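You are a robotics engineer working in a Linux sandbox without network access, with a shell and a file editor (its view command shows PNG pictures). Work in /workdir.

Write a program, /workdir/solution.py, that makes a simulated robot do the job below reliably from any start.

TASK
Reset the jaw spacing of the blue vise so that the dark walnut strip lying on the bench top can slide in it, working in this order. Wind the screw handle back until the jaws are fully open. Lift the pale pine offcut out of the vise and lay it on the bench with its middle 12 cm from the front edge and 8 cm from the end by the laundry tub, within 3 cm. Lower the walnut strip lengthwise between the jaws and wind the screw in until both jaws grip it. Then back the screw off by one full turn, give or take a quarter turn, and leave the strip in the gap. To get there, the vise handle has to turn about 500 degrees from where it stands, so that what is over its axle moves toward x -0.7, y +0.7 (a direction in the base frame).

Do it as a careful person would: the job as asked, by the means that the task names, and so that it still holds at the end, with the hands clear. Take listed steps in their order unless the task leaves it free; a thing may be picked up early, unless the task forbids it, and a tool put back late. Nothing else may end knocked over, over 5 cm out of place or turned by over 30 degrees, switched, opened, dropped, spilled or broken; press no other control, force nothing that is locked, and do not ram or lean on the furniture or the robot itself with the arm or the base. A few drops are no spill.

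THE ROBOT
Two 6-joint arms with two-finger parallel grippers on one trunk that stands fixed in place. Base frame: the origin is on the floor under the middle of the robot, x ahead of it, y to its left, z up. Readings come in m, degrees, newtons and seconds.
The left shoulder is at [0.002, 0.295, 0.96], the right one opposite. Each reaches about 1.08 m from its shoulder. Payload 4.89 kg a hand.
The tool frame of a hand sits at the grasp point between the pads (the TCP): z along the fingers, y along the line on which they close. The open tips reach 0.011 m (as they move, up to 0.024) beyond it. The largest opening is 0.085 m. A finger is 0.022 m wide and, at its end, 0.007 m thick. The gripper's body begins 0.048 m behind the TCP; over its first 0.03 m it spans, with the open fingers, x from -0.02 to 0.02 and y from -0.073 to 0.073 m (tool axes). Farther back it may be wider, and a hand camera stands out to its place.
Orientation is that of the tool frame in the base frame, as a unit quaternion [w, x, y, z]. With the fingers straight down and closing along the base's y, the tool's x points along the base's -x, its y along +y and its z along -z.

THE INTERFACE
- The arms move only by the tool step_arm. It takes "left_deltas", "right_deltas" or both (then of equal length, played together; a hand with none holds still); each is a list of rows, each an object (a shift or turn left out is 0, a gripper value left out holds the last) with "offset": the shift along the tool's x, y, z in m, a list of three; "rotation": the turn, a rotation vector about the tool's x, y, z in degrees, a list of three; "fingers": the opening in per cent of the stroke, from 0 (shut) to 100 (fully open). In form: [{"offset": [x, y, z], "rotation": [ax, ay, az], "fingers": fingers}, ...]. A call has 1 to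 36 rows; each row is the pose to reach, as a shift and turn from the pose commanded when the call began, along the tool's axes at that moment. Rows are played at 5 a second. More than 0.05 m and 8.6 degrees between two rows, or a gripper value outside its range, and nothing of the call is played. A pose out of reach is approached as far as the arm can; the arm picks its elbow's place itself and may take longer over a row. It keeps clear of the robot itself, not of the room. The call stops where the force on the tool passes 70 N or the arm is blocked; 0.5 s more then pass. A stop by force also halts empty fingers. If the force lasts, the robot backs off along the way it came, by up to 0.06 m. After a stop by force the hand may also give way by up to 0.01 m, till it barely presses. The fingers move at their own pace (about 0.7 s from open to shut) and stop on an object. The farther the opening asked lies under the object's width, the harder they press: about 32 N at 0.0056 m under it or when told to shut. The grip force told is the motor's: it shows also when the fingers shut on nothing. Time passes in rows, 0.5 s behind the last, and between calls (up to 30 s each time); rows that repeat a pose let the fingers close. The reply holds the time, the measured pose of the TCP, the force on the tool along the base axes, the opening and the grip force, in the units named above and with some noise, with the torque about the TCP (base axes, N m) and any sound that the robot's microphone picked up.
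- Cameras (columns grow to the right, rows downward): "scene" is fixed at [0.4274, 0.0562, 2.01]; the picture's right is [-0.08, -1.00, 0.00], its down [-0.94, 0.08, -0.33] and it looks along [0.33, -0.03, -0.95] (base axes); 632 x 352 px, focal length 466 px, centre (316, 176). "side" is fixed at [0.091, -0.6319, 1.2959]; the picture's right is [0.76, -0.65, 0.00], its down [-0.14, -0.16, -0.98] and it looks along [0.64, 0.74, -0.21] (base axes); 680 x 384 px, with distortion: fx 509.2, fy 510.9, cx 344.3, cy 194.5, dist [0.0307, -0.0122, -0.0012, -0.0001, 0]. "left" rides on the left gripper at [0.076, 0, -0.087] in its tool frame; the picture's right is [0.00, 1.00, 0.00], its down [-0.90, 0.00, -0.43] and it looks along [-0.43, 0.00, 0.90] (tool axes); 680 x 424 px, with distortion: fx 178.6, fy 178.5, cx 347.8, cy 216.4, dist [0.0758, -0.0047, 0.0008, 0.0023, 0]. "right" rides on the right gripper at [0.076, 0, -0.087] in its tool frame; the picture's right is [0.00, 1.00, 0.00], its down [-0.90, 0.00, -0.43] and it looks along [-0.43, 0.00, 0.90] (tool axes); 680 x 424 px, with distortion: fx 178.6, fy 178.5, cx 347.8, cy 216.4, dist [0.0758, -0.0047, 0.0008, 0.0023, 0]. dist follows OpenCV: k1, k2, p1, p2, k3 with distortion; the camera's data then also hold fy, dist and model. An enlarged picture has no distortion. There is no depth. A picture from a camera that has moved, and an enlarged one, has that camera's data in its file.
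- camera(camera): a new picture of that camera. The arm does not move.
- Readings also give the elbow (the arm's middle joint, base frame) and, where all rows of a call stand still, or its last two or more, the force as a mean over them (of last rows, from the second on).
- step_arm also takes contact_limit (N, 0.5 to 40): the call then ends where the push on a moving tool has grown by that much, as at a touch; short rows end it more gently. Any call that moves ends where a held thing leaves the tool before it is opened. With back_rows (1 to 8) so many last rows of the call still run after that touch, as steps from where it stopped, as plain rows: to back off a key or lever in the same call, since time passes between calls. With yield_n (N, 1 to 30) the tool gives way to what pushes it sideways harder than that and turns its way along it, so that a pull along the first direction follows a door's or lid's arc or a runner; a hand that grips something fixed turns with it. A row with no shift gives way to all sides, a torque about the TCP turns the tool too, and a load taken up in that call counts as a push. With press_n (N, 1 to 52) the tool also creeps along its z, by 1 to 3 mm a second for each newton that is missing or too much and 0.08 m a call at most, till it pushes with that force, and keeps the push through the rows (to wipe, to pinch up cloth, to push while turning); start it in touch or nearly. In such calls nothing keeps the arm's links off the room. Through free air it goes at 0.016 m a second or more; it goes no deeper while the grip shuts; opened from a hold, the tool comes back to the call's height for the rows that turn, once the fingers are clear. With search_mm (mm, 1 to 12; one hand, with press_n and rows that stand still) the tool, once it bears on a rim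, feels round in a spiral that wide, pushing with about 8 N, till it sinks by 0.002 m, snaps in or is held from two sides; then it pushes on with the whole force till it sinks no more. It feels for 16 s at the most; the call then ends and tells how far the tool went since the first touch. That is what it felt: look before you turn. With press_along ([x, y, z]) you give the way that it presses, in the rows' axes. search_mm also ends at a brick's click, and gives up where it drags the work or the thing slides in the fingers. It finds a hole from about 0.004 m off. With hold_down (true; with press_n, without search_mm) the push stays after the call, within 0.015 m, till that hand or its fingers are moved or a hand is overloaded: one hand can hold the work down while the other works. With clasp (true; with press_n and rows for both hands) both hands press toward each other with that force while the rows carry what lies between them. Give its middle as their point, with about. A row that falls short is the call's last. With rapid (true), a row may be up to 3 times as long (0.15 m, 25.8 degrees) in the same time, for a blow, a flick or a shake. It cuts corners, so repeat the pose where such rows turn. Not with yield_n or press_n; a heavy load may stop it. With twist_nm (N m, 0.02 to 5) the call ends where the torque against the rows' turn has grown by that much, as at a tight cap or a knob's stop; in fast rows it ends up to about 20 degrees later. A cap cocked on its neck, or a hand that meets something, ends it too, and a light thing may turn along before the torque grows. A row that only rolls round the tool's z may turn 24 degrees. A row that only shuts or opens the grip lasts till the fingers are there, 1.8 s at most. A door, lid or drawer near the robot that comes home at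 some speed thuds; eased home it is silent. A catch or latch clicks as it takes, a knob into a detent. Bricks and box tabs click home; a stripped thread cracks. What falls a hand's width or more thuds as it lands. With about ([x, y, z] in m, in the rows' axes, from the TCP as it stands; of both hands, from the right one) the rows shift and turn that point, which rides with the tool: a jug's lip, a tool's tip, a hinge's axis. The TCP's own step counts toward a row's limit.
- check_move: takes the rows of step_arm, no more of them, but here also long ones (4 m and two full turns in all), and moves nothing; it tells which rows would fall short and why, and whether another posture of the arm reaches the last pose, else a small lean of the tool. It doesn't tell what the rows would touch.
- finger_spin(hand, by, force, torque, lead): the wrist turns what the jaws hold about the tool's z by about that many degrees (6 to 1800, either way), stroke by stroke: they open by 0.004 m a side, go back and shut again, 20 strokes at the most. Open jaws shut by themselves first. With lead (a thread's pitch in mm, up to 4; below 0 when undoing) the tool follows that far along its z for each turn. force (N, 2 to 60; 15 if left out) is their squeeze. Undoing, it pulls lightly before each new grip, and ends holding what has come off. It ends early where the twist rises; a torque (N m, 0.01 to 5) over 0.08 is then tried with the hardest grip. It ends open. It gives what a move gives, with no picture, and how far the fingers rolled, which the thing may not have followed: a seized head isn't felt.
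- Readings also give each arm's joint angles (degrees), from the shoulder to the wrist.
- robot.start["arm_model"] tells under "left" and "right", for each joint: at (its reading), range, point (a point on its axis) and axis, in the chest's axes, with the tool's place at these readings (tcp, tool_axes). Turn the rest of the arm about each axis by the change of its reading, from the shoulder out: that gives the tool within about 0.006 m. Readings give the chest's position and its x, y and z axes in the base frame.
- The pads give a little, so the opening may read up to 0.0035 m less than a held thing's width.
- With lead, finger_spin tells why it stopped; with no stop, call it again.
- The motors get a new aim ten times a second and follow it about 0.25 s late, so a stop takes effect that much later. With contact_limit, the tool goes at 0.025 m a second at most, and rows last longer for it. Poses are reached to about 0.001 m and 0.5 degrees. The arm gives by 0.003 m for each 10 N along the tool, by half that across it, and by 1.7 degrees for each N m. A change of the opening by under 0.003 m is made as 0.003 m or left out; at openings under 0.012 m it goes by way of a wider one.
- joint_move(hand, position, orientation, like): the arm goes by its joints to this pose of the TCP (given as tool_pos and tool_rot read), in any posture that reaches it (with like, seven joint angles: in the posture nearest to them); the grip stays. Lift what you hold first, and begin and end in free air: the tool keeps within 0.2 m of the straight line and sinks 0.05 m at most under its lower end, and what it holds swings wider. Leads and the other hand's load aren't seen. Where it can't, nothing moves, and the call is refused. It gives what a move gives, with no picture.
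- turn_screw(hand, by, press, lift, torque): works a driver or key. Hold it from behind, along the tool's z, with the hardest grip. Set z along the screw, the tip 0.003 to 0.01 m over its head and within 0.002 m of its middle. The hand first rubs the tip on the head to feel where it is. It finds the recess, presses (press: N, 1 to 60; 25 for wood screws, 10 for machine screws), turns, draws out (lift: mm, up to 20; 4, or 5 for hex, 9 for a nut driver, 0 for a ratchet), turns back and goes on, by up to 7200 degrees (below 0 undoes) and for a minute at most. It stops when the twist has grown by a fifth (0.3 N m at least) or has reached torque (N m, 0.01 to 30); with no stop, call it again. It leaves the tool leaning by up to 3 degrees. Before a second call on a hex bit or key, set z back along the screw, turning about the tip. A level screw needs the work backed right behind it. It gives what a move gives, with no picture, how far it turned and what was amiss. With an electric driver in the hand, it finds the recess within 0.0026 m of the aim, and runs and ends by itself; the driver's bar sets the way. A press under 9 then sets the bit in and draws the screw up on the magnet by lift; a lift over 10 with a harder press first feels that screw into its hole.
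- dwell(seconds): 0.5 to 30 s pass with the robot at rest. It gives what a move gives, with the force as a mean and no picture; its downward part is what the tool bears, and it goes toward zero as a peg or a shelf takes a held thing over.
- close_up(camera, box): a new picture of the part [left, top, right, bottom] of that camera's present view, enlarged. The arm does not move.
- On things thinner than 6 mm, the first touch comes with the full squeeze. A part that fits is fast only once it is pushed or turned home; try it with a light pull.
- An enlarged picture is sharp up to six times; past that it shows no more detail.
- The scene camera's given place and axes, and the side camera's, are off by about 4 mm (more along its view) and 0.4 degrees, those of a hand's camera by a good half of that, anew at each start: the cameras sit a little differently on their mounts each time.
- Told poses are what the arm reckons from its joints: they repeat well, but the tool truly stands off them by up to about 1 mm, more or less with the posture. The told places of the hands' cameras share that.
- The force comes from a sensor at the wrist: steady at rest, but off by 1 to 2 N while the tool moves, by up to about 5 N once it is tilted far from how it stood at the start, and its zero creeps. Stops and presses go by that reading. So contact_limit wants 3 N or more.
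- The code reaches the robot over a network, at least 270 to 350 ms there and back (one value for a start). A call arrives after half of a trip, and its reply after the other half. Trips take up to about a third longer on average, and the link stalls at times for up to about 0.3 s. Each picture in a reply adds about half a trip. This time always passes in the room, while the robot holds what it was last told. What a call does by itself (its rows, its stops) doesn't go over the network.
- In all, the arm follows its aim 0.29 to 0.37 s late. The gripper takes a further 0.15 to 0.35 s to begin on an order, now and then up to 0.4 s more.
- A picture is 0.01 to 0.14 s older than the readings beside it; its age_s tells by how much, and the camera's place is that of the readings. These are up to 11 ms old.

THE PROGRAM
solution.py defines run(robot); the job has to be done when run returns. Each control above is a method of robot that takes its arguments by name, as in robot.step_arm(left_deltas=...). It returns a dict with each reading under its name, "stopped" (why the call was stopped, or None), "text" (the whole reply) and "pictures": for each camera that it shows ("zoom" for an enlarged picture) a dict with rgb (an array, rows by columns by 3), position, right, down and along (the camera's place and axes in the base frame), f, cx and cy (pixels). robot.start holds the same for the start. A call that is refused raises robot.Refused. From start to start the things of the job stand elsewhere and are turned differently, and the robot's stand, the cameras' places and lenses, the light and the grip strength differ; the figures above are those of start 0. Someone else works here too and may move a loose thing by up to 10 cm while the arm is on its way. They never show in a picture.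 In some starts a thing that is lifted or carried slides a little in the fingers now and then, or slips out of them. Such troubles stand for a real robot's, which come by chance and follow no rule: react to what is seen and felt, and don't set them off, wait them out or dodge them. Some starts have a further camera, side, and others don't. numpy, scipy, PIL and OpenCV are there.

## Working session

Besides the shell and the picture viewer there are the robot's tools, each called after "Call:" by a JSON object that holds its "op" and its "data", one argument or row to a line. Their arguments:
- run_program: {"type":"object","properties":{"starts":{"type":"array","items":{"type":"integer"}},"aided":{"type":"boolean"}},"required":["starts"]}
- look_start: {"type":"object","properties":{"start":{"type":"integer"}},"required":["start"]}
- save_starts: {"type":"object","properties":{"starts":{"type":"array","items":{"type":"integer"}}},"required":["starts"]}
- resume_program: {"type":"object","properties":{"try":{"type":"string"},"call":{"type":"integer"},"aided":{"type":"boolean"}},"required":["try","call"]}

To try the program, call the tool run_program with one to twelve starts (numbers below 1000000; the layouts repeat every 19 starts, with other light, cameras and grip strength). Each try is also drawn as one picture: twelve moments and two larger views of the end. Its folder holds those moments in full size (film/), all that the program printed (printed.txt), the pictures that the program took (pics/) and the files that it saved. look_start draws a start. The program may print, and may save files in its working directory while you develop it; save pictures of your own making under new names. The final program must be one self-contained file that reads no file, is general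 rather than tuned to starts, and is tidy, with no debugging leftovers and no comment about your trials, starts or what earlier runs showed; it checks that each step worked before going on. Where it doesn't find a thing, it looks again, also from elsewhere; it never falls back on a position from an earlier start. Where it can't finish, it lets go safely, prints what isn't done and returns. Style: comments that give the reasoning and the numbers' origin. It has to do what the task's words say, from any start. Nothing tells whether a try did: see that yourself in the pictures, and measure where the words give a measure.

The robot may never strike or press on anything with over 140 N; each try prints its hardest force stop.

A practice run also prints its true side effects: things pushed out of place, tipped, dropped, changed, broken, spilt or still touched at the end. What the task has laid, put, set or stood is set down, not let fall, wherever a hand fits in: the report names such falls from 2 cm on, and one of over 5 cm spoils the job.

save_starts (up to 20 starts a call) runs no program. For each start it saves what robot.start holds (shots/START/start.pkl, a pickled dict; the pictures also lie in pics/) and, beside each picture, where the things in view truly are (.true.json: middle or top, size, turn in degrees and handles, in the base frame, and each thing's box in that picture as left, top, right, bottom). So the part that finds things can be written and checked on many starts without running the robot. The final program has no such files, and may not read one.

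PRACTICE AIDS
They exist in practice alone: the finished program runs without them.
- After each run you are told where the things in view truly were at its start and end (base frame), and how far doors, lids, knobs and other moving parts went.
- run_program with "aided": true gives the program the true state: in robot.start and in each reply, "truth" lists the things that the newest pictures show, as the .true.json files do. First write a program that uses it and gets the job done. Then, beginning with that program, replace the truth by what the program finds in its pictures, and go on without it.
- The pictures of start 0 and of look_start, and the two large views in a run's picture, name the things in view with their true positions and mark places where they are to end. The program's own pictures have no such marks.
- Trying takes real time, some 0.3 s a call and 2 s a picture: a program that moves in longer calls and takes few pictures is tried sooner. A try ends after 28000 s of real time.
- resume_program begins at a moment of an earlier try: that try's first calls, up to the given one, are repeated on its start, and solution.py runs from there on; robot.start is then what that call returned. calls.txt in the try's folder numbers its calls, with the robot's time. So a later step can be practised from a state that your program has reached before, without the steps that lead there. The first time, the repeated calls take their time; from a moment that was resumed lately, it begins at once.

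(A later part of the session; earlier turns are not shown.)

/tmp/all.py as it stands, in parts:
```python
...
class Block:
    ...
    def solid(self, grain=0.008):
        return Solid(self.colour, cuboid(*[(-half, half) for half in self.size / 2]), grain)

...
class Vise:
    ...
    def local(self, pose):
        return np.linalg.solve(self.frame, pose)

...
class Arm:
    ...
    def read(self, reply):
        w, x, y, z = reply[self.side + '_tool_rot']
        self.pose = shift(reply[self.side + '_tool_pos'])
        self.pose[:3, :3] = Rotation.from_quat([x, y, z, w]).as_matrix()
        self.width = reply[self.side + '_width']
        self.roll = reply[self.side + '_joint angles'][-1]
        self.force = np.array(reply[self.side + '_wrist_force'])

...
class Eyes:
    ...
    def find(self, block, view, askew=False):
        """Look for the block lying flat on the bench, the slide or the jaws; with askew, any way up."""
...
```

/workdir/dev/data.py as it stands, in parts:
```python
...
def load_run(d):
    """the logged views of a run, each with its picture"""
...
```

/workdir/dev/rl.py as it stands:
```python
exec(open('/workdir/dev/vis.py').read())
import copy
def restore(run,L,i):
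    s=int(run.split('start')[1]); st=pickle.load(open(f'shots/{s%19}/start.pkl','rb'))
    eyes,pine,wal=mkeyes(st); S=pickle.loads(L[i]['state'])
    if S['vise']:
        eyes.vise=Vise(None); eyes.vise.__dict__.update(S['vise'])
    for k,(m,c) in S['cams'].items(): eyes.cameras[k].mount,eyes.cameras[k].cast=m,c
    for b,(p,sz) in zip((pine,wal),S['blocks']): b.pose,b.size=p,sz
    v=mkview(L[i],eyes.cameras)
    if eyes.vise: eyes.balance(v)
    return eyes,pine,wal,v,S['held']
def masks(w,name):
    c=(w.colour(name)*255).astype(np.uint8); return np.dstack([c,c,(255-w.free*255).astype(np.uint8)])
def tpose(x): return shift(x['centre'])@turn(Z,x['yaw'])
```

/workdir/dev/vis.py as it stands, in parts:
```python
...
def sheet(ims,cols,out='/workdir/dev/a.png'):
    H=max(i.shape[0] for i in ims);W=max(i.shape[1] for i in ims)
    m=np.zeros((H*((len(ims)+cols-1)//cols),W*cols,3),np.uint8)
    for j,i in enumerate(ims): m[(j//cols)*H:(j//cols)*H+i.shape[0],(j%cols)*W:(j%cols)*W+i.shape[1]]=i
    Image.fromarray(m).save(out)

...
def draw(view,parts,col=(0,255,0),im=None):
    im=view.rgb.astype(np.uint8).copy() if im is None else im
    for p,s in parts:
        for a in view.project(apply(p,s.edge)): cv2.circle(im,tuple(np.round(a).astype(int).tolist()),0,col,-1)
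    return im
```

```bash
cd /workdir; ls runs; cat runs/020_start7/printed.txt | cut -c1-220
```

```text
002_start0
003_start0
004_start0
005_start0
006_start0
007_start0
008_start0
009_start0
010_start0
011_start0
012_start4
013_start1
014_start1
015_start1
015_start2
015_start4
018_start0
019_start0
019_start14
019_start3
020_start14
020_start5
020_start6
020_start7
020_start8
020_start9
== survey
 find_vise True [[0.8, 0.8, 0.81, 0.81, 0.8]] 3.7s
 measure 4 0.53 uvz 0.6981 0.5739 0.9689 h 0.24 gap 40.6 ang -0.4 [[0.0, 0.0, 0.0], [0.0, 0.0, 0.0], [0.0, 0.0, 0.0]] 0.4s
 knob True -138.4
 measure 8 0.77 uvz 0.6991 0.5732 0.9686 h -0.08 gap 40.8 ang -139.6 [[-0.8, 1.2, -1.5], [1.0, -1.2, -0.8], [-2.4, 1.9, 0.6]] 0.7s
 knob True -139.6
 measure 8 0.78 uvz 0.6991 0.5733 0.9686 h -0.14 gap 41.0 ang -139.7 [[-0.8, 1.2, -1.2], [0.9, -1.2, -1.0], [-2.4, 1.8, 0.7]] 1.0s
 bench True -0.052 -0.250 [-0.004, 0.004, 0.0]
   [7] find walnut (-0.054 0.239 -0.051 h1.8 p0.0) ERR [  1.7   1.4  -1.4] [  0.0   0.0  -0.3] tilt 0 [[0, -0.051, 0.94]] 0.7s
 clutter 3
== open_vise
 take True width 0.0168 force [-1.2  0.7  3.7]
   stop right stopped in row 8 (right hand): the force on the tool changed by as much as was asked; the commanded pose now lies on the row's line, as far along as the tool got
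   blocked? True 361.3
 wind blocked uvz 0.6991 0.5733 0.9686 h -0.14 gap 49.3 ang 361.3
== lay_pine
   [8] find pine (0.000 -0.028 0.060 h-0.4 p0.0) ERR [ -0.6  -0.9  -1.4] [ -0.0   0.0  -0.5] tilt 0 [[0, 0.06, 0.89]] 0.6s
   [8] find walnut (-0.057 0.238 -0.051 h1.6 p-0.0) ERR [ -1.0  -0.0  -1.4] [  0.0  -0.0  -0.6] tilt 0 [[0, -0.051, 0.92]] 0.5s
   [9] find pine (0.002 -0.028 0.060 h0.2 p-0.0) ERR [  1.0  -0.2  -1.4] [  0.0  -0.0   0.1] tilt 0 [[0, 0.06, 0.96]] 0.6s
   [10] find pine (0.001 -0.028 0.060 h-0.1 p-0.0) ERR [  0.4  -1.1  -1.4] [  0.0  -0.0  -0.3] tilt 0 [[0, 0.06, 0.93]] 0.7s
 pick pine True width 0.0381 grip [-91.0  -2.3   8.0] [  0.7 165.0  -0.1]
   [11] held pine ('[  0.2   0.0   0.4] [  0.0  -0.4  -0.0]', '(-0.003 -0.026 0.129 h0.1 p-0.1) ERR [ -0.0   0.6  -1.0] [  0.1  -0.1  -0.1] tilt 0') [["held", 0.8]]
   [12] held pine ('[ -2.3   0.0  14.2] [  0.0 -11.4  -0.0]', '(-0.170 0.071 0.009 h-60.0 p-11.6) ERR [ -1.6  -0.1  12.6] [  0.4 -11.6  -0.1] tilt 0') [["held", 0.75]]
   [13] held pine ('[  0.7   0.0 -13.3] [ -0.0   8.9   0.0]', '(-0.170 0.067 -0.018 h-60.3 p8.6) ERR [  1.3   0.6  -0.6] [ -0.2   8.6   0.6] tilt 11') [["held", 0.87]]
   [14] held pine ('[  0.9  -0.0   1.7] [ -0.0  -1.4   0.0]', '(-0.170 0.067 -0.004 h-60.1 p-1.1) ERR [  2.1   0.4   2.0] [ -0.0  -1.1   0.8] tilt 3') [["held", 0.87]]
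 carry (-0.170 0.068 -0.040 h-60.0 p-0.0) 4.5s
   stop left stopped in row 9 (left hand): the force on the tool changed by as much as was asked; the commanded pose now lies on the row's line, as far along as the tool got
   [15] held pine ('[ -3.2   0.0   8.5] [ -0.0  -9.9   0.0]', '(-0.172 0.071 -0.032 h-60.1 p-10.3) ERR [ -1.5   0.2   5.5] [ -0.1 -10.4   0.7] tilt 0') [["held", 0.69]]
   [16] held pine ('[ -0.0  -0.0  10.8] [ -0.0  -5.8  -0.0]', '(-0.170 0.068 -0.036 h-60.1 p-6.0) ERR [  0.8   0.2   1.5] [  0.2  -6.0  -0.2] tilt 0') [["held", 0.7]]
   stop left stopped in row 2 (left hand): the force on the tool changed by as much as was asked; the commanded pose now lies on the row's line, as far along as the tool got
   [17] held pine ('[ -0.6   0.0   2.9] [  0.0  -1.1  -0.0]', '(-0.170 0.068 -0.043 h-60.0 p-1.2) ERR [  0.9  -0.2  -4.7] [  0.2  -1.2  -0.1] tilt 0') [["held", 0.76]]
 lower True [  0.9  -0.2  -5.6] [  0.1  -0.5   0.0]
 put True
   [18] find pine (-0.172 0.068 -0.040 h-60.2 p-0.0) ERR [ -0.3  -1.2  -1.4] [ -0.0  -0.0  -0.3] tilt 0 [[0, -0.04, 0.75]] 0.7s
   [18] find walnut (-0.057 0.238 -0.051 h1.5 p-0.0) ERR [ -1.6   0.1  -1.4] [  0.0  -0.0  -0.6] tilt 0 [[0, -0.051, 0.94]] 0.5s
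== seat_walnut
   [19] find pine (-0.172 0.068 -0.040 h-60.2 p-0.0) ERR [ -0.2  -1.3  -1.4] [ -0.0  -0.0  -0.3] tilt 0 [[0, -0.04, 0.85]] 0.7s
   [19] find walnut (-0.057 0.238 -0.051 h1.6 p-0.0) ERR [ -1.5  -0.1  -1.4] [  0.0  -0.0  -0.5] tilt 0 [[0, -0.051, 0.93]] 0.5s
   [20] find walnut (-0.056 0.237 -0.051 h2.3 p0.0) ERR [ -0.5  -0.7  -1.4] [  0.0   0.0   0.2] tilt 0 [[0, -0.051, 0.96]] 0.5s
   [21] find walnut (-0.056 0.237 -0.051 h2.0 p-0.0) ERR [ -0.3  -0.2  -1.4] [  0.0  -0.0  -0.2] tilt 0 [[0, -0.051, 0.87]] 0.5s
 pick walnut True width 0.0381 grip [-87.2   1.0  10.0] [-177.2   0.8 -31.2]
   [22] held walnut ('[  0.5  -0.0  -0.7] [ -0.0   0.4   0.0]', '(-0.085 0.220 0.124 h2.1 p0.1) ERR [  0.7  -0.2  -1.2] [  0.1   0.1  -0.0] tilt 0') [["held", 0.88]]
   [23] held walnut ('[  2.8   0.0   1.6] [ -0.0   3.0  -0.0]', '(0.002 -0.025 0.124 h-0.2 p2.9) ERR [  3.4  -0.1  -0.1] [ -0.2   2.9  -0.3] tilt 0') [["held", 0.95]]
   [24] held walnut ('[ -1.7  -0.0  -2.0] [  0.0  -2.2   0.0]', '(-0.002 -0.025 0.122 h-0.2 p-2.1) ERR [  1.2  -0.4  -1.1] [  0.2  -2.1  -0.4] tilt 3') [["held", 0.97]]
 carry (-0.000 -0.025 0.049 h0.0 p-0.0) 3.1s
   stop left stopped in row 17 (left hand): the force on the tool changed by as much as was asked; the commanded pose now lies on the row's line, as far along as the tool got
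   [25] held walnut ('[ -2.4   0.0  -1.5] [ -0.0  -2.5   0.0]', '(-0.002 -0.024 0.050 h0.4 p-2.8) ERR [  0.1  -0.1  -1.1] [ -0.0  -2.8   0.2] tilt 3') [["held", 0.78]]
   stop left stopped in row 2 (left hand): the force on the tool changed by as much as was asked; the commanded pose now lies on the row's line, as far along as the tool got
   [26] held walnut ('[ -2.1  -0.0  -1.2] [  0.0  -1.9   0.0]', '(-0.004 -0.025 0.049 h0.1 p-3.8) ERR [ -0.8  -0.0  -2.7] [  0.0  -3.8  -0.1] tilt 2') [["held", 0.79]]
 lower True [ -2.3   0.3   0.8] [  0.1  -1.5   0.1]
 put True
   [27] find pine (-0.160 0.143 -0.040 h-60.4 p-0.0) ERR [ -0.2  -1.0  -1.4] [ -0.0  -0.0  -0.6] tilt 0 [[0, -0.04, 0.81]] 0.7s
   [27] find walnut (-0.003 -0.025 0.049 h0.5 p0.0) ERR [ -1.4  -0.5  -1.4] [ -0.0   0.0   0.4] tilt 0 [[0, 0.049, 0.88]] 0.5s
== clamp
 take True width 0.0168 force [ 0.7 -0.2  2.5]
   stop right stopped in row 4 (right hand): the force on the tool changed by as much as was asked; the commanded pose now lies on the row's line, as far along as the tool got
   blocked? True -264.8
 wind blocked uvz 0.6991 0.5733 0.9686 h -0.14 gap 38.9 ang -264.8
== back_off
 take True width 0.0165 force [-0.6  1.5  2.1]
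 wind there uvz 0.6991 0.5733 0.9686 h -0.14 gap 44.9 ang 94.1
 knob True 94.1
== review
== lay_pine
   [31] find pine (-0.160 0.144 -0.040 h-60.4 p-0.0) ERR [ -0.8  -0.8  -1.4] [ -0.0  -0.0  -0.6] tilt 0 [[0, -0.04, 0.76]] 0.7s
   [31] find walnut (-0.003 -0.025 0.049 h-0.6 p0.0) ERR [ -1.2  -0.8  -1.4] [ -0.0   0.0  -0.7] tilt 0 [[0, 0.049, 0.7]] 0.5s
   [32] find pine (-0.159 0.143 -0.040 h-60.4 p0.0) ERR [  0.9   0.0  -1.4] [ -0.0   0.0  -0.6] tilt 0 [[0, -0.04, 0.73]] 0.9s
   [33] find pine (-0.159 0.143 -0.040 h-60.4 p0.0) ERR [  0.2   0.3  -1.4] [ -0.0   0.0  -0.6] tilt 0 [[0, -0.04, 0.75]] 0.8s
 pick pine False width 0.0624 grip [ 39.0  -1.1   8.0] [-169.1  -0.0 -61.6]
   [34] find pine (-0.160 0.143 -0.040 h-60.4 p-0.0) ERR [ -0.7  -1.1  -1.4] [  0.0  -0.0  -0.6] tilt 0 [[0, -0.04, 0.8]] 0.7s
   [34] find walnut (-0.003 -0.026 0.049 h0.0 p0.0) ERR [ -1.1  -1.4  -1.4] [ -0.0   0.0  -0.1] tilt 0 [[0, 0.049, 0.66], [0, 0.099, 0.16], [0, -0.051, 0.46]] 1.5s
   [35] find pine (-0.151 0.128 -0.040 h-60.1 p-0.0) ERR [ 16.5  -0.7  -1.4] [ -0.0  -0.0  -0.3] tilt 0 [[0, -0.04, 0.77]] 0.9s
 pick pine False width 0.0624 grip [ 22.8  -0.6   8.0] [  0.4 140.0  -0.1]
   [36] find pine (-0.160 0.143 -0.040 h-60.4 p-0.0) ERR [ -0.8  -1.1  -1.4] [ -0.0  -0.0  -0.5] tilt 0 [[0, -0.04, 0.78]] 0.7s
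   [36] find walnut (-0.003 -0.026 0.049 h0.1 p0.0) ERR [ -1.4  -1.1  -1.4] [ -0.0   0.0  -0.1] tilt 0 [[0, 0.049, 0.7]] 0.4s
   [37] find pine (-0.151 0.128 -0.040 h-60.0 p-0.0) ERR [ 16.4  -0.6  -1.4] [ -0.0  -0.0  -0.2] tilt 0 [[0, -0.04, 0.78]] 0.9s
 pick pine False width 0.0624 grip [ 22.8  -0.8   8.0] [  0.4 140.0  -0.2]
   [38] find pine (-0.160 0.143 -0.040 h-60.4 p-0.0) ERR [ -1.3  -0.8  -1.4] [ -0.0  -0.0  -0.6] tilt 0 [[0, -0.04, 0.81]] 0.8s
   [38] find walnut (-0.003 -0.026 0.049 h-0.3 p0.0) ERR [ -0.9  -1.2  -1.4] [ -0.0   0.0  -0.5] tilt 0 [[0, 0.049, 0.72]] 0.5s
   [39] find pine (-0.159 0.143 -0.040 h-60.6 p0.0) ERR [ -0.6  -0.1  -1.4] [ -0.0   0.0  -0.7] tilt 0 [[0, -0.04, 0.7]] 0.9s
   [40] find pine (-0.159 0.143 -0.040 h-60.5 p0.0) ERR [ -0.6   0.2  -1.4] [ -0.0   0.0  -0.6] tilt 0 [[0, -0.04, 0.7], [0, 0.06, 0.0], [0, 0.11, 0.0], [90, -0.051, 0.55], [90, 0.049, 0.0], [90, 0.099, 0.0]] 1.8s
 pick pine False width 0.0621 grip [ 39.4  -1.0   8.0] [-169.1  -0.1 -61.6]
   [41] find pine (-0.160 0.143 -0.040 h-60.6 p-0.0) ERR [  0.3  -1.0  -1.4] [ -0.0  -0.0  -0.7] tilt 0 [[0, -0.04, 0.76]] 0.8s
   [41] find walnut (-0.003 -0.027 0.049 h-0.9 p0.0) ERR [ -0.8  -2.4  -1.4] [ -0.0   0.0  -1.0] tilt 0 [[0, 0.049, 0.79]] 0.5s
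   [42] find pine (-0.159 0.143 -0.040 h-60.7 p0.0) ERR [  0.5  -0.5  -1.4] [ -0.0   0.0  -0.8] tilt 0 [[0, -0.04, 0.71]] 1.0s
   [43] find pine (-0.159 0.143 -0.040 h-60.6 p0.0) ERR [  0.7  -0.2  -1.4] [ -0.0   0.0  -0.7] tilt 0 [[0, -0.04, 0.75]] 1.0s
 pick pine False width 0.0621 grip [ 39.6  -0.8   8.0] [-169.1  -0.1 -61.6]
   [44] find pine (-0.160 0.143 -0.040 h-60.6 p-0.0) ERR [ -1.2  -1.0  -1.4] [ -0.0  -0.0  -0.7] tilt 0 [[0, -0.04, 0.81]] 0.8s
   [44] find walnut (-0.003 -0.026 0.049 h-0.1 p0.0) ERR [ -1.1  -1.1  -1.4] [ -0.0   0.0  -0.2] tilt 0 [[0, 0.049, 0.66], [0, 0.099, 0.21], [0, -0.051, 0.4]] 1.6s
   [45] find pine (-0.159 0.143 -0.040 h-60.7 p0.0) ERR [ -0.5  -0.6  -1.4] [  0.0   0.0  -0.8] tilt 0 [[0, -0.04, 0.67], [0, 0.06, 0.0], [0, 0.11, 0.0], [90, -0.051, 0.28], [90, 0.049, 0.0], [90, 0.099, 0.0]] 1.8s
   [46] find pine (-0.159 0.143 -0.040 h-60.6 p0.0) ERR [ -0.4  -0.2  -1.4] [ -0.0   0.0  -0.7] tilt 0 [[0, -0.04, 0.77]] 0.9s
 pick pine False width 0.0621 grip [ 39.2  -0.8   8.0] [-169.1  -0.0 -61.6]
   [47] find pine (-0.160 0.143 -0.040 h-60.6 p-0.0) ERR [ -1.0  -1.0  -1.4] [ -0.0  -0.0  -0.7] tilt 0 [[0, -0.04, 0.79]] 0.7s
   [47] find walnut (-0.003 -0.026 0.049 h0.2 p0.0) ERR [ -1.1  -1.0  -1.4] [ -0.0   0.0   0.1] tilt 0 [[0, 0.049, 0.67], [0, 0.099, 0.16], [0, -0.051, 0.46]] 1.5s
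   [48] find pine (-0.159 0.143 -0.040 h-60.6 p0.0) ERR [ -0.6  -0.2  -1.4] [ -0.0   0.0  -0.8] tilt 0 [[0, -0.04, 0.71]] 1.1s
   [49] find pine (-0.159 0.143 -0.040 h-60.5 p0.0) ERR [ -0.4  -0.1  -1.4] [ -0.0   0.0  -0.7] tilt 0 [[0, -0.04, 0.75]] 1.0s
 pick pine False width 0.0624 grip [ 39.5  -0.9   8.0] [169.1  -0.0  61.6]
   [50] find pine (-0.160 0.143 -0.040 h-60.7 p0.0) ERR [ -0.8  -1.2  -1.4] [ -0.0   0.0  -0.8] tilt 0 [[0, -0.04, 0.8]] 0.8s
   [50] find walnut (-0.003 -0.026 0.049 h-0.3 p0.0) ERR [ -0.9  -1.2  -1.4] [ -0.0   0.0  -0.5] tilt 0 [[0, 0.049, 0.67], [0, 0.099, 0.17], [0, -0.051, 0.45]] 1.7s
   [51] find pine (-0.150 0.126 -0.040 h-60.3 p-0.0) ERR [ 18.5  -0.5  -1.4] [ -0.0  -0.0  -0.4] tilt 0 [[0, -0.04, 0.75]] 0.9s
 pick pine False width 0.0624 grip [ 20.7  -1.0   8.0] [  0.4 140.0  -0.2]
   [52] find pine (-0.160 0.143 -0.040 h-60.7 p-0.0) ERR [ -1.2  -1.2  -1.4] [  0.0  -0.0  -0.8] tilt 0 [[0, -0.04, 0.77]] 0.7s
   [52] find walnut (-0.003 -0.026 0.049 h-0.3 p0.0) ERR [ -0.9  -1.0  -1.4] [ -0.0   0.0  -0.4] tilt 0 [[0, 0.049, 0.69], [0, 0.099, 0.16], [0, -0.051, 0.47]] 1.4s
   [53] find pine (-0.151 0.128 -0.040 h-60.2 p-0.0) ERR [ 16.2  -0.7  -1.4] [ -0.0  -0.0  -0.3] tilt 0 [[0, -0.04, 0.73]] 0.9s
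 pick pine False width 0.0624 grip [ 22.7  -0.9   8.0] [  0.6 140.0  -0.2]
   [54] find pine (-0.160 0.142 -0.040 h-60.6 p0.0) ERR [ -0.4  -1.1  -1.4] [  0.0   0.0  -0.8] tilt 0 [[0, -0.04, 0.74]] 0.7s
   [54] find walnut (-0.003 -0.026 0.049 h-0.3 p0.0) ERR [ -1.0  -1.0  -1.4] [ -0.0   0.0  -0.4] tilt 0 [[0, 0.049, 0.72]] 0.5s
   [55] find pine (-0.151 0.127 -0.040 h-60.2 p-0.0) ERR [ 17.6  -1.0  -1.4] [ -0.0  -0.0  -0.3] tilt 0 [[0, -0.04, 0.63], [0, 0.06, 0.0], [0, 0.11, 0.0], [90, -0.051, 0.36], [90, 0.049, 0.0], [90, 0.099, 0.0]] 1.8s
 pick pine False width 0.0624 grip [ 22.0  -0.6   8.0] [  0.5 140.0  -0.2]
   [56] find pine (-0.160 0.143 -0.040 h-60.7 p-0.0) ERR [ -1.1  -1.2  -1.4] [  0.0  -0.0  -0.8] tilt 0 [[0, -0.04, 0.74]] 0.7s
   [56] find walnut (-0.003 -0.026 0.049 h-0.2 p0.0) ERR [ -1.1  -1.1  -1.4] [ -0.0   0.0  -0.4] tilt 0 [[0, 0.049, 0.68], [0, 0.099, 0.22], [0, -0.051, 0.46]] 1.5s
   [57] find pine (-0.159 0.143 -0.040 h-60.7 p0.0) ERR [ -0.7  -0.6  -1.4] [ -0.0   0.0  -0.8] tilt 0 [[0, -0.04, 0.72]] 0.9s
   [58] find pine (-0.159 0.143 -0.040 h-60.8 p0.0) ERR [ -0.5  -0.2  -1.4] [ -0.0   0.0  -0.9] tilt 0 [[0, -0.04, 0.77]] 0.9s
 pick pine False width 0.0624 grip [ 39.4  -0.9   8.0] [-169.1  -0.2 -61.6]
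   [59] find pine (-0.159 0.143 -0.040 h-60.6 p-0.0) ERR [ -1.0  -0.5  -1.4] [ -0.0  -0.0  -0.7] tilt 0 [[0, -0.04, 0.81]] 0.7s
   [59] find walnut (-0.003 -0.026 0.049 h-0.1 p0.0) ERR [ -1.0  -1.1  -1.4] [ -0.0   0.0  -0.3] tilt 0 [[0, 0.049, 0.67], [0, 0.099, 0.17], [0, -0.051, 0.46]] 1.4s
   [60] find pine (-0.151 0.130 -0.040 h-60.3 p-0.0) ERR [ 14.2  -0.1  -1.4] [ -0.0  -0.0  -0.4] tilt 0 [[0, -0.04, 0.78]] 0.9s
 pick pine False width 0.0624 grip [ 24.9  -0.7   8.0] [  0.4 140.0  -0.1]
Stopped: the pine offcut does not get to its place. Not done: see that all is still in place.
== stand_down
```

```bash
cd /workdir; ls runs/020_start7; wc runs/020_start7/calls.txt; sed -n 85,135p runs/020_start7/calls.txt | cut -c1-260
```

```text
calls.txt
film
film.png
pics
printed.txt
solution.py
views.pkl
 262 1048 5240 runs/020_start7/calls.txt
85 217.0 s step_arm
86 219.1 s step_arm
87 222.9 s step_arm
88 223.4 s camera
89 228.8 s step_arm
90 229.2 s camera
91 232.2 s step_arm
92 232.6 s camera
93 238.1 s step_arm
94 238.5 s camera
95 241.1 s step_arm
96 242.6 s step_arm
97 243.0 s camera
98 245.6 s step_arm
99 247.7 s step_arm
100 250.3 s step_arm
101 253.1 s step_arm
102 253.5 s camera
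103 259.4 s step_arm
104 263.1 s step_arm
105 265.2 s step_arm
106 269.0 s step_arm
107 272.7 s step_arm
108 276.4 s step_arm
109 279.9 s step_arm
110 282.0 s step_arm
111 283.3 s step_arm
112 286.0 s step_arm
113 287.2 s step_arm
114 289.2 s step_arm
115 292.9 s step_arm
116 296.6 s step_arm
117 299.9 s step_arm
118 301.9 s step_arm
119 303.1 s step_arm
120 305.9 s step_arm
121 307.2 s step_arm
122 309.4 s step_arm
123 313.0 s step_arm
124 316.8 s step_arm
125 320.1 s step_arm
126 322.1 s step_arm
127 323.3 s step_arm
128 325.9 s step_arm
129 327.2 s step_arm
130 329.3 s step_arm
131 331.5 s step_arm
132 333.7 s step_arm
133 335.0 s step_arm
134 337.1 s step_arm
135 339.0 s step_arm
```

```bash
cd /workdir; cat dev/vis.py dev/base.py; sed -n 135,175p runs/020_start7/calls.txt | cut -c1-100; cat > dev/t15.py <<'E'
exec(open('/workdir/dev/rl.py').read())
run='runs/020_start7'; L=load_run(run)
for i in (25,26,27,31,32,33,34,35):
    v=L[i]; eyes,pine,wal,w,held=restore(run,L,i)
    print(i,v['camera'],v['tag'],v['widths'],eyes.vise.local(v['poses'][0])[:3,3], v['T'].get('pine offcut'))
E
python dev/t15.py
```

```text
import sys; sys.path.insert(0,'/workdir/dev'); from data import *
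import time
np.set_printoptions(precision=4,suppress=True,linewidth=200)
def src(*names): return ''.join(open('/workdir/src/'+f).read() for f in names)
exec(src('10_things.py','20_arm.py','30_vision.py','35_eyes.py'))
class FA:
    def __init__(s,pose,width): s.pose,s.width=pose,width
def mkview(v,cams):
    n=v['camera']; k={'left':0,'right':1}.get(n)
    return View(v['pic'],cams[n],None if k is None else FA(v['poses'][k],v['widths'][k]))
def newcams(): return dict(left=Camera(0.0025,0.25),right=Camera(0.0025,0.25),scene=Camera(0.0045,0.4),side=Camera(0.0045,0.4))
def sheet(ims,cols,out='/workdir/dev/a.png'):
    H=max(i.shape[0] for i in ims);W=max(i.shape[1] for i in ims)
    m=np.zeros((H*((len(ims)+cols-1)//cols),W*cols,3),np.uint8)
    for j,i in enumerate(ims): m[(j//cols)*H:(j//cols)*H+i.shape[0],(j%cols)*W:(j%cols)*W+i.shape[1]]=i
    Image.fromarray(m).save(out)

class FR:
    def __init__(s,start): s.start=start
def mkeyes(st):
    r=FR(st); arms=[Arm(r,'left'),Arm(r,'right')]
    pine=Block('pine offcut','pine',(0.22,0.038,0.06)); wal=Block('walnut strip','walnut',(0.2,0.038,0.038))
    return Eyes(r,arms,[pine,wal]),pine,wal
def truth_of(s):
    T={}
    for f in glob.glob(f'/workdir/shots/{s}/pics/*.true.json'):
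        d=json.load(open(f)); d=d if isinstance(d,list) else d.get('things',d)
        T.update({x['name']:x for x in d})
    return T
def true_frame(T):
    piv=np.array(T['vise handle']['pivot']); u=(piv[0]-piv[1])/2**.5
    return turn(Z,-45)@shift(0.75 if u>.73 else .7,.573,.97)
def err(a,b):
    o,r=between(a,b); return '[%5.1f %5.1f %5.1f] [%5.1f %5.1f %5.1f]'%(*(o*1e3),*r)
def berr(x,pose):
    t=shift(x['centre'])@turn(Z,x['yaw'])
    if t[:3,0]@pose[:3,0]<0: t=t@turn(Z,180)
    return err(t,pose)
def draw(view,parts,col=(0,255,0),im=None):
    im=view.rgb.astype(np.uint8).copy() if im is None else im
    for p,s in parts:
        for a in view.project(apply(p,s.edge)): cv2.circle(im,tuple(np.round(a).astype(int).tolist()),0,col,-1)
    return im
import numpy as np, pickle, cv2
from scipy.spatial.transform import Rotation as Rot
def quat2R(q): return Rot.from_quat([q[1],q[2],q[3],q[0]]).as_matrix()
def R2quat(R):
    q=Rot.from_matrix(R).as_quat(); return [float(q[3]),float(q[0]),float(q[1]),float(q[2])]
def unit(v): v=np.asarray(v,float); return v/np.linalg.norm(v)
def frame(z,y):
    z=unit(z); y=np.asarray(y,float); y=unit(y-z*(y@z)); return np.c_[np.cross(y,z),y,z]
class Bot:
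    def __init__(s,robot):
        s.r=robot; s.last=robot.start; s.n=0
        s.cmd={h:s.pose(h) for h in('left','right')}
    def pose(s,h): return np.array(s.last[h+'_tool_pos']),quat2R(s.last[h+'_tool_rot'])
    def rows(s,h,poses,fingers=None,**kw):
        p0,R0=s.cmd[h]; rows=[]
        for p,R in poses:
            d={'offset':[float(x) for x in R0.T@(p-p0)],'rotation':[float(x) for x in Rot.from_matrix(R0.T@R).as_rotvec(degrees=True)]}
            if fingers is not None: d['fingers']=fingers
            rows.append(d)
        s.last=s.r.step_arm(**{h+'_deltas':rows},**kw)
        s.cmd[h]=s.pose(h) if s.last['stopped'] else poses[-1]
        return s.last
    def move(s,h,p,R=None,fingers=None,step=0.04,astep=8,**kw):
        p0,R0=s.cmd[h]; p=np.array(p,float)
        if R is None: R=R0
        rv=Rot.from_matrix(R0.T@R).as_rotvec()
        n=max(1,int(np.ceil(max(np.linalg.norm(p-p0)/step,np.degrees(np.linalg.norm(rv))/astep))))
        poses=[(p0+(p-p0)*k/n,R0@Rot.from_rotvec(rv*k/n).as_matrix()) for k in range(1,n+1)]
        for i in range(0,n,20):
            r=s.rows(h,poses[i:i+20],fingers,**kw)
            if r['stopped']: print('STOP',r['stopped']); break
        return r
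    def show(s,h,tag=''):
        r=s.last
        print(tag,'t',r['t'],'pos',r[h+'_tool_pos'],'F',r[h+'_wrist_force'],'M',r[h+'_moment'],'w',r[h+'_width'],r[h+'_grip_force'],'q',r[h+'_joint angles'],'stop',r['stopped'])
    def save(s,name,pic):
        pickle.dump(pic,open(name+'.pkl','wb'))
ZZ=np.array([0,0,1.])
def ik(h,p,R):
    s=1 if h=='right' else -1
    B=np.array([0.06,-s*0.42,0.96]); z=R[:,2]
    W=p-0.242*z-B; r=np.hypot(W[0],W[1])
    if r<0.14: return None
    ph=np.arctan2(W[1],W[0])-s*np.arcsin(0.134/r)
    e=np.array([np.cos(ph),np.sin(ph),0]); n=np.array([-e[1],e[0],0])
    d=unit(np.cross(z,n)); P=W-0.1*d; a,hh=P@e,P[2]
    L1,L2=0.425,0.392; span=np.hypot(a,hh)
    q4=np.arccos(np.clip((span**2-L1**2-L2**2)/(2*L1*L2),-1,1))
    q2=np.arctan2(a,hh)-np.arctan2(L2*np.sin(q4),L1+L2*np.cos(q4))
    q5=q2+q4+np.pi/2-np.arctan2(d@e,d[2])
    q6=np.arccos(s*(z@n)); q7=s*np.arctan2(np.cross(-d,R[:,0])@z,-d@R[:,0])
    return np.degrees([s*ph,q2,0,q4,q5,q6,q7]),L1+L2-span
u=unit([1,-1,0]); v=unit([1,1,0]); Z=np.array([0,0,1.])
def P(a,bb,c): return a*u+bb*v+c*Z
def dirv(yaw): return np.array([np.cos(np.radians(yaw)),np.sin(np.radians(yaw)),0])
def tilt(yaw,th,under=True):
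    a=dirv(yaw); z=a*np.sin(np.radians(th))-Z*np.cos(np.radians(th))
    return frame(z,np.cross(Z,a)*(1 if under else -1))
def resume(robot):
    b=Bot.__new__(Bot); b.r=robot; b.last=robot.dwell(seconds=0.5); b.cmd={h:b.pose(h) for h in('left','right')}; return b
def tr(robot,name,cam='scene'):
    for x in robot.camera(camera=cam).get('truth',[]):
        if x['name'].startswith(name):
            c=np.array(x['centre']); print('   ',name,c,np.round([c@u,c@v,c[2]],4),x.get('yaw'),x.get('tilt'),x.get('now')); return x
def rollz(R,deg): return R@Rot.from_rotvec([0,0,np.radians(deg)]).as_matrix()
def goto(b,h,p,R,fingers=None,step=0.04):
    # straight line, with the last joint interpolated inside its range
    s=1 if h=='right' else -1
    p0,R0=b.cmd[h]; qa=b.last[h+'_joint angles'][-1]; qb=ik(h,p,R)[0][-1]
    z0,z1=R0[:,2],R[:,2]; ax=np.cross(z0,z1); ang=np.arctan2(np.linalg.norm(ax),z0@z1); ax=ax/max(np.linalg.norm(ax),1e-9)
    n=int(np.ceil(max(1,np.linalg.norm(p-p0)/step,(abs(qb-qa)+np.degrees(ang))/7)))
    poses=[]
    for k in range(1,n+1):
        t=k/n; pk=p0+(p-p0)*t; Rk=Rot.from_rotvec(ax*ang*t).as_matrix()@R0
        Rk=rollz(Rk,s*(qa+(qb-qa)*t-ik(h,pk,Rk)[0][-1])); poses.append((pk,Rk))
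    for i in range(0,n,20):
        r=b.rows(h,poses[i:i+20],fingers)
        if r['stopped']: print('STOP',r['stopped']); break
135 339.0 s step_arm
136 340.8 s step_arm
137 344.4 s step_arm
138 346.4 s step_arm
139 350.2 s step_arm
140 353.8 s step_arm
141 355.9 s step_arm
142 358.5 s step_arm
143 359.8 s step_arm
144 362.3 s step_arm
145 363.5 s step_arm
146 365.6 s step_arm
147 369.3 s step_arm
148 372.9 s step_arm
149 376.2 s step_arm
150 378.6 s step_arm
151 379.9 s step_arm
152 382.5 s step_arm
153 383.8 s step_arm
154 385.8 s step_arm
155 388.0 s step_arm
156 389.8 s step_arm
157 391.6 s step_arm
158 396.1 s step_arm
159 396.4 s camera
160 401.6 s step_arm
161 403.9 s step_arm
162 404.3 s camera
163 408.5 s step_arm
164 408.9 s camera
165 410.9 s step_arm
166 411.3 s camera
167 445.8 s step_arm
168 446.2 s camera
169 448.9 s step_arm
170 449.2 s camera
171 453.2 s step_arm
172 455.9 s step_arm
173 457.7 s step_arm
174 460.4 s step_arm
175 464.6 s step_arm
25 left seat_walnut [0.0381, 0.0852] [-0.0893 -0.0246  0.0553] {'name': 'pine offcut', 'centre': [0.828, 0.08, 0.93], 'size': [0.22, 0.038, 0.06], 'yaw': 75.0, 'tilt': 0, 'foot_top_z': [0.9, 0.96]}
26 left seat_walnut [0.0381, 0.0852] [-0.0888 -0.0247  0.0563] {'name': 'pine offcut', 'centre': [0.828, 0.08, 0.93], 'size': [0.22, 0.038, 0.06], 'yaw': 75.0, 'tilt': 0, 'foot_top_z': [0.9, 0.96]}
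27 left seat_walnut [0.0852, 0.0852] [-0.1607  0.0799  0.22  ] {'name': 'pine offcut', 'centre': [0.889, 0.125, 0.93], 'size': [0.22, 0.038, 0.06], 'yaw': 75.0, 'tilt': 0, 'foot_top_z': [0.9, 0.96]}
31 left lay_pine [0.0852, 0.0852] [-0.1596  0.079   0.2197] {'name': 'pine offcut', 'centre': [0.889, 0.125, 0.93], 'size': [0.22, 0.038, 0.06], 'yaw': 75.0, 'tilt': 0, 'foot_top_z': [0.9, 0.96]}
32 left lay_pine [0.0621, 0.0852] [-0.1672  0.1181  0.0609] {'name': 'pine offcut', 'centre': [0.889, 0.125, 0.93], 'size': [0.22, 0.038, 0.06], 'yaw': 75.0, 'tilt': 0, 'foot_top_z': [0.9, 0.96]}
33 left lay_pine [0.0621, 0.0852] [-0.144   0.1097  0.0166] {'name': 'pine offcut', 'centre': [0.889, 0.125, 0.93], 'size': [0.22, 0.038, 0.06], 'yaw': 75.0, 'tilt': 0, 'foot_top_z': [0.9, 0.96]}
34 left lay_pine [0.0852, 0.0852] [-0.1595  0.0794  0.2199] {'name': 'pine offcut', 'centre': [0.889, 0.124, 0.93], 'size': [0.22, 0.038, 0.06], 'yaw': 75.0, 'tilt': 0, 'foot_top_z': [0.9, 0.96]}
35 left lay_pine [0.0624, 0.0852] [-0.1667  0.1186  0.0606] {'name': 'pine offcut', 'centre': [0.889, 0.124, 0.93], 'size': [0.22, 0.038, 0.06], 'yaw': 75.0, 'tilt': 0, 'foot_top_z': [0.9, 0.96]}
```

View /workdir/runs/020_start7/film.png

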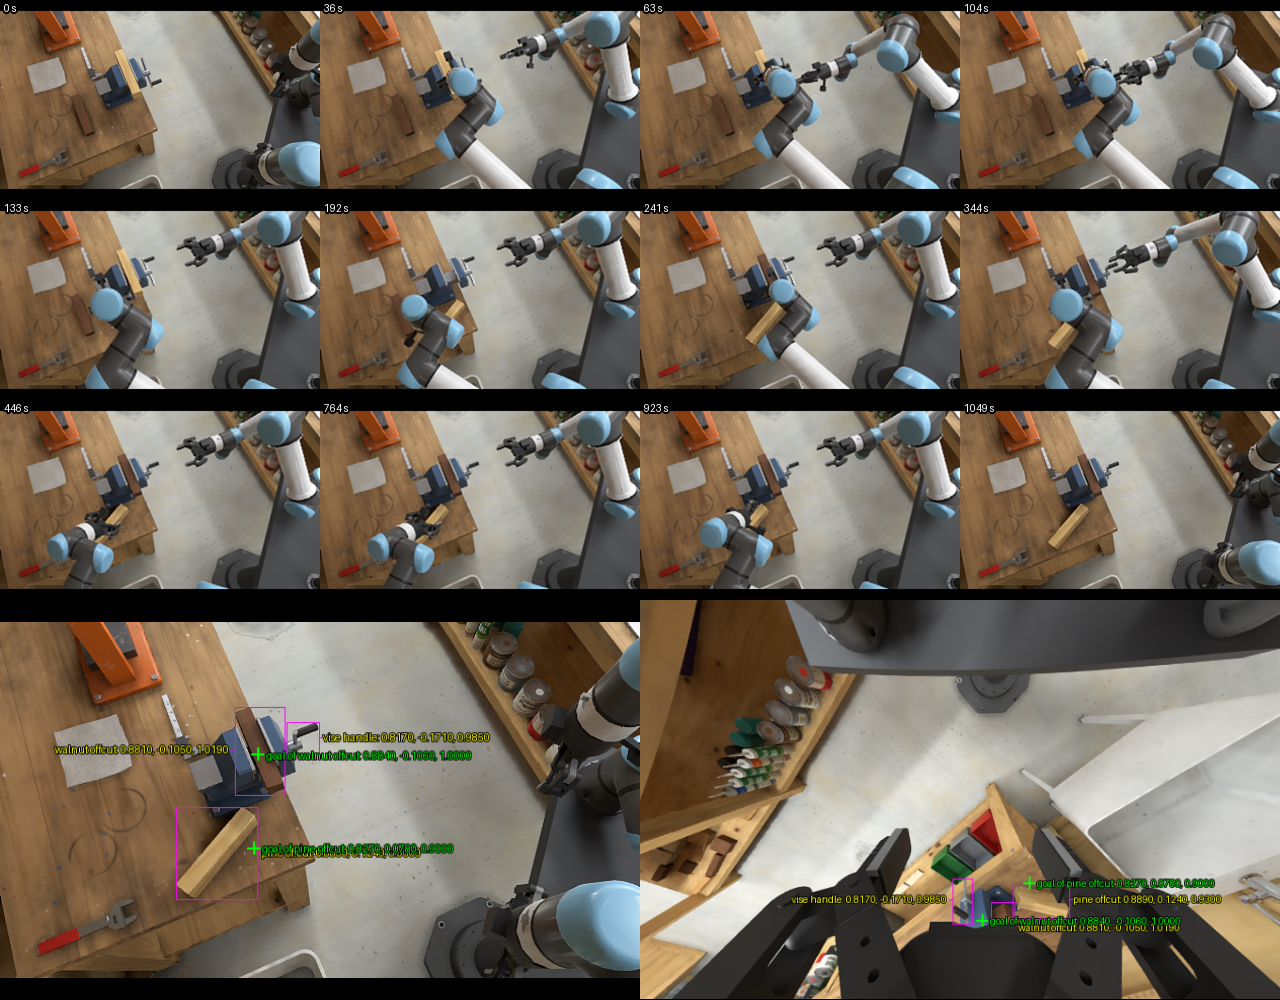

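```bash
cd /workdir; cat > dev/t15.py <<'E'
exec(open('/workdir/dev/rl.py').read())
run='runs/020_start7'; L=load_run(run)
ims=[]
for i in (32,33,35,37):
    v=L[i]; eyes,pine,wal,w,held=restore(run,L,i)
    im=draw(w,[(pine.pose,pine.solid())]); 
    eyes.find(pine,w); im=draw(w,[(pine.pose,pine.solid())],(255,0,0),im)
    ims+=[im,masks(w,'pine')]
sheet(ims,2)
E
python dev/t15.py; sed -n 40,62p runs/020_start7/calls.txt
```

```text
40 110.9 s step_arm
41 114.4 s step_arm
42 116.5 s step_arm
43 117.7 s step_arm
44 120.0 s step_arm
45 121.8 s step_arm
46 126.2 s step_arm
47 131.2 s step_arm
48 133.3 s step_arm
49 133.6 s camera
50 140.7 s step_arm
51 143.2 s step_arm
52 143.5 s camera
53 145.9 s step_arm
54 146.4 s camera
55 150.6 s step_arm
56 153.3 s step_arm
57 155.6 s step_arm
58 156.1 s camera
59 162.4 s step_arm
60 164.2 s step_arm
61 164.6 s camera
62 168.1 s step_arm
```

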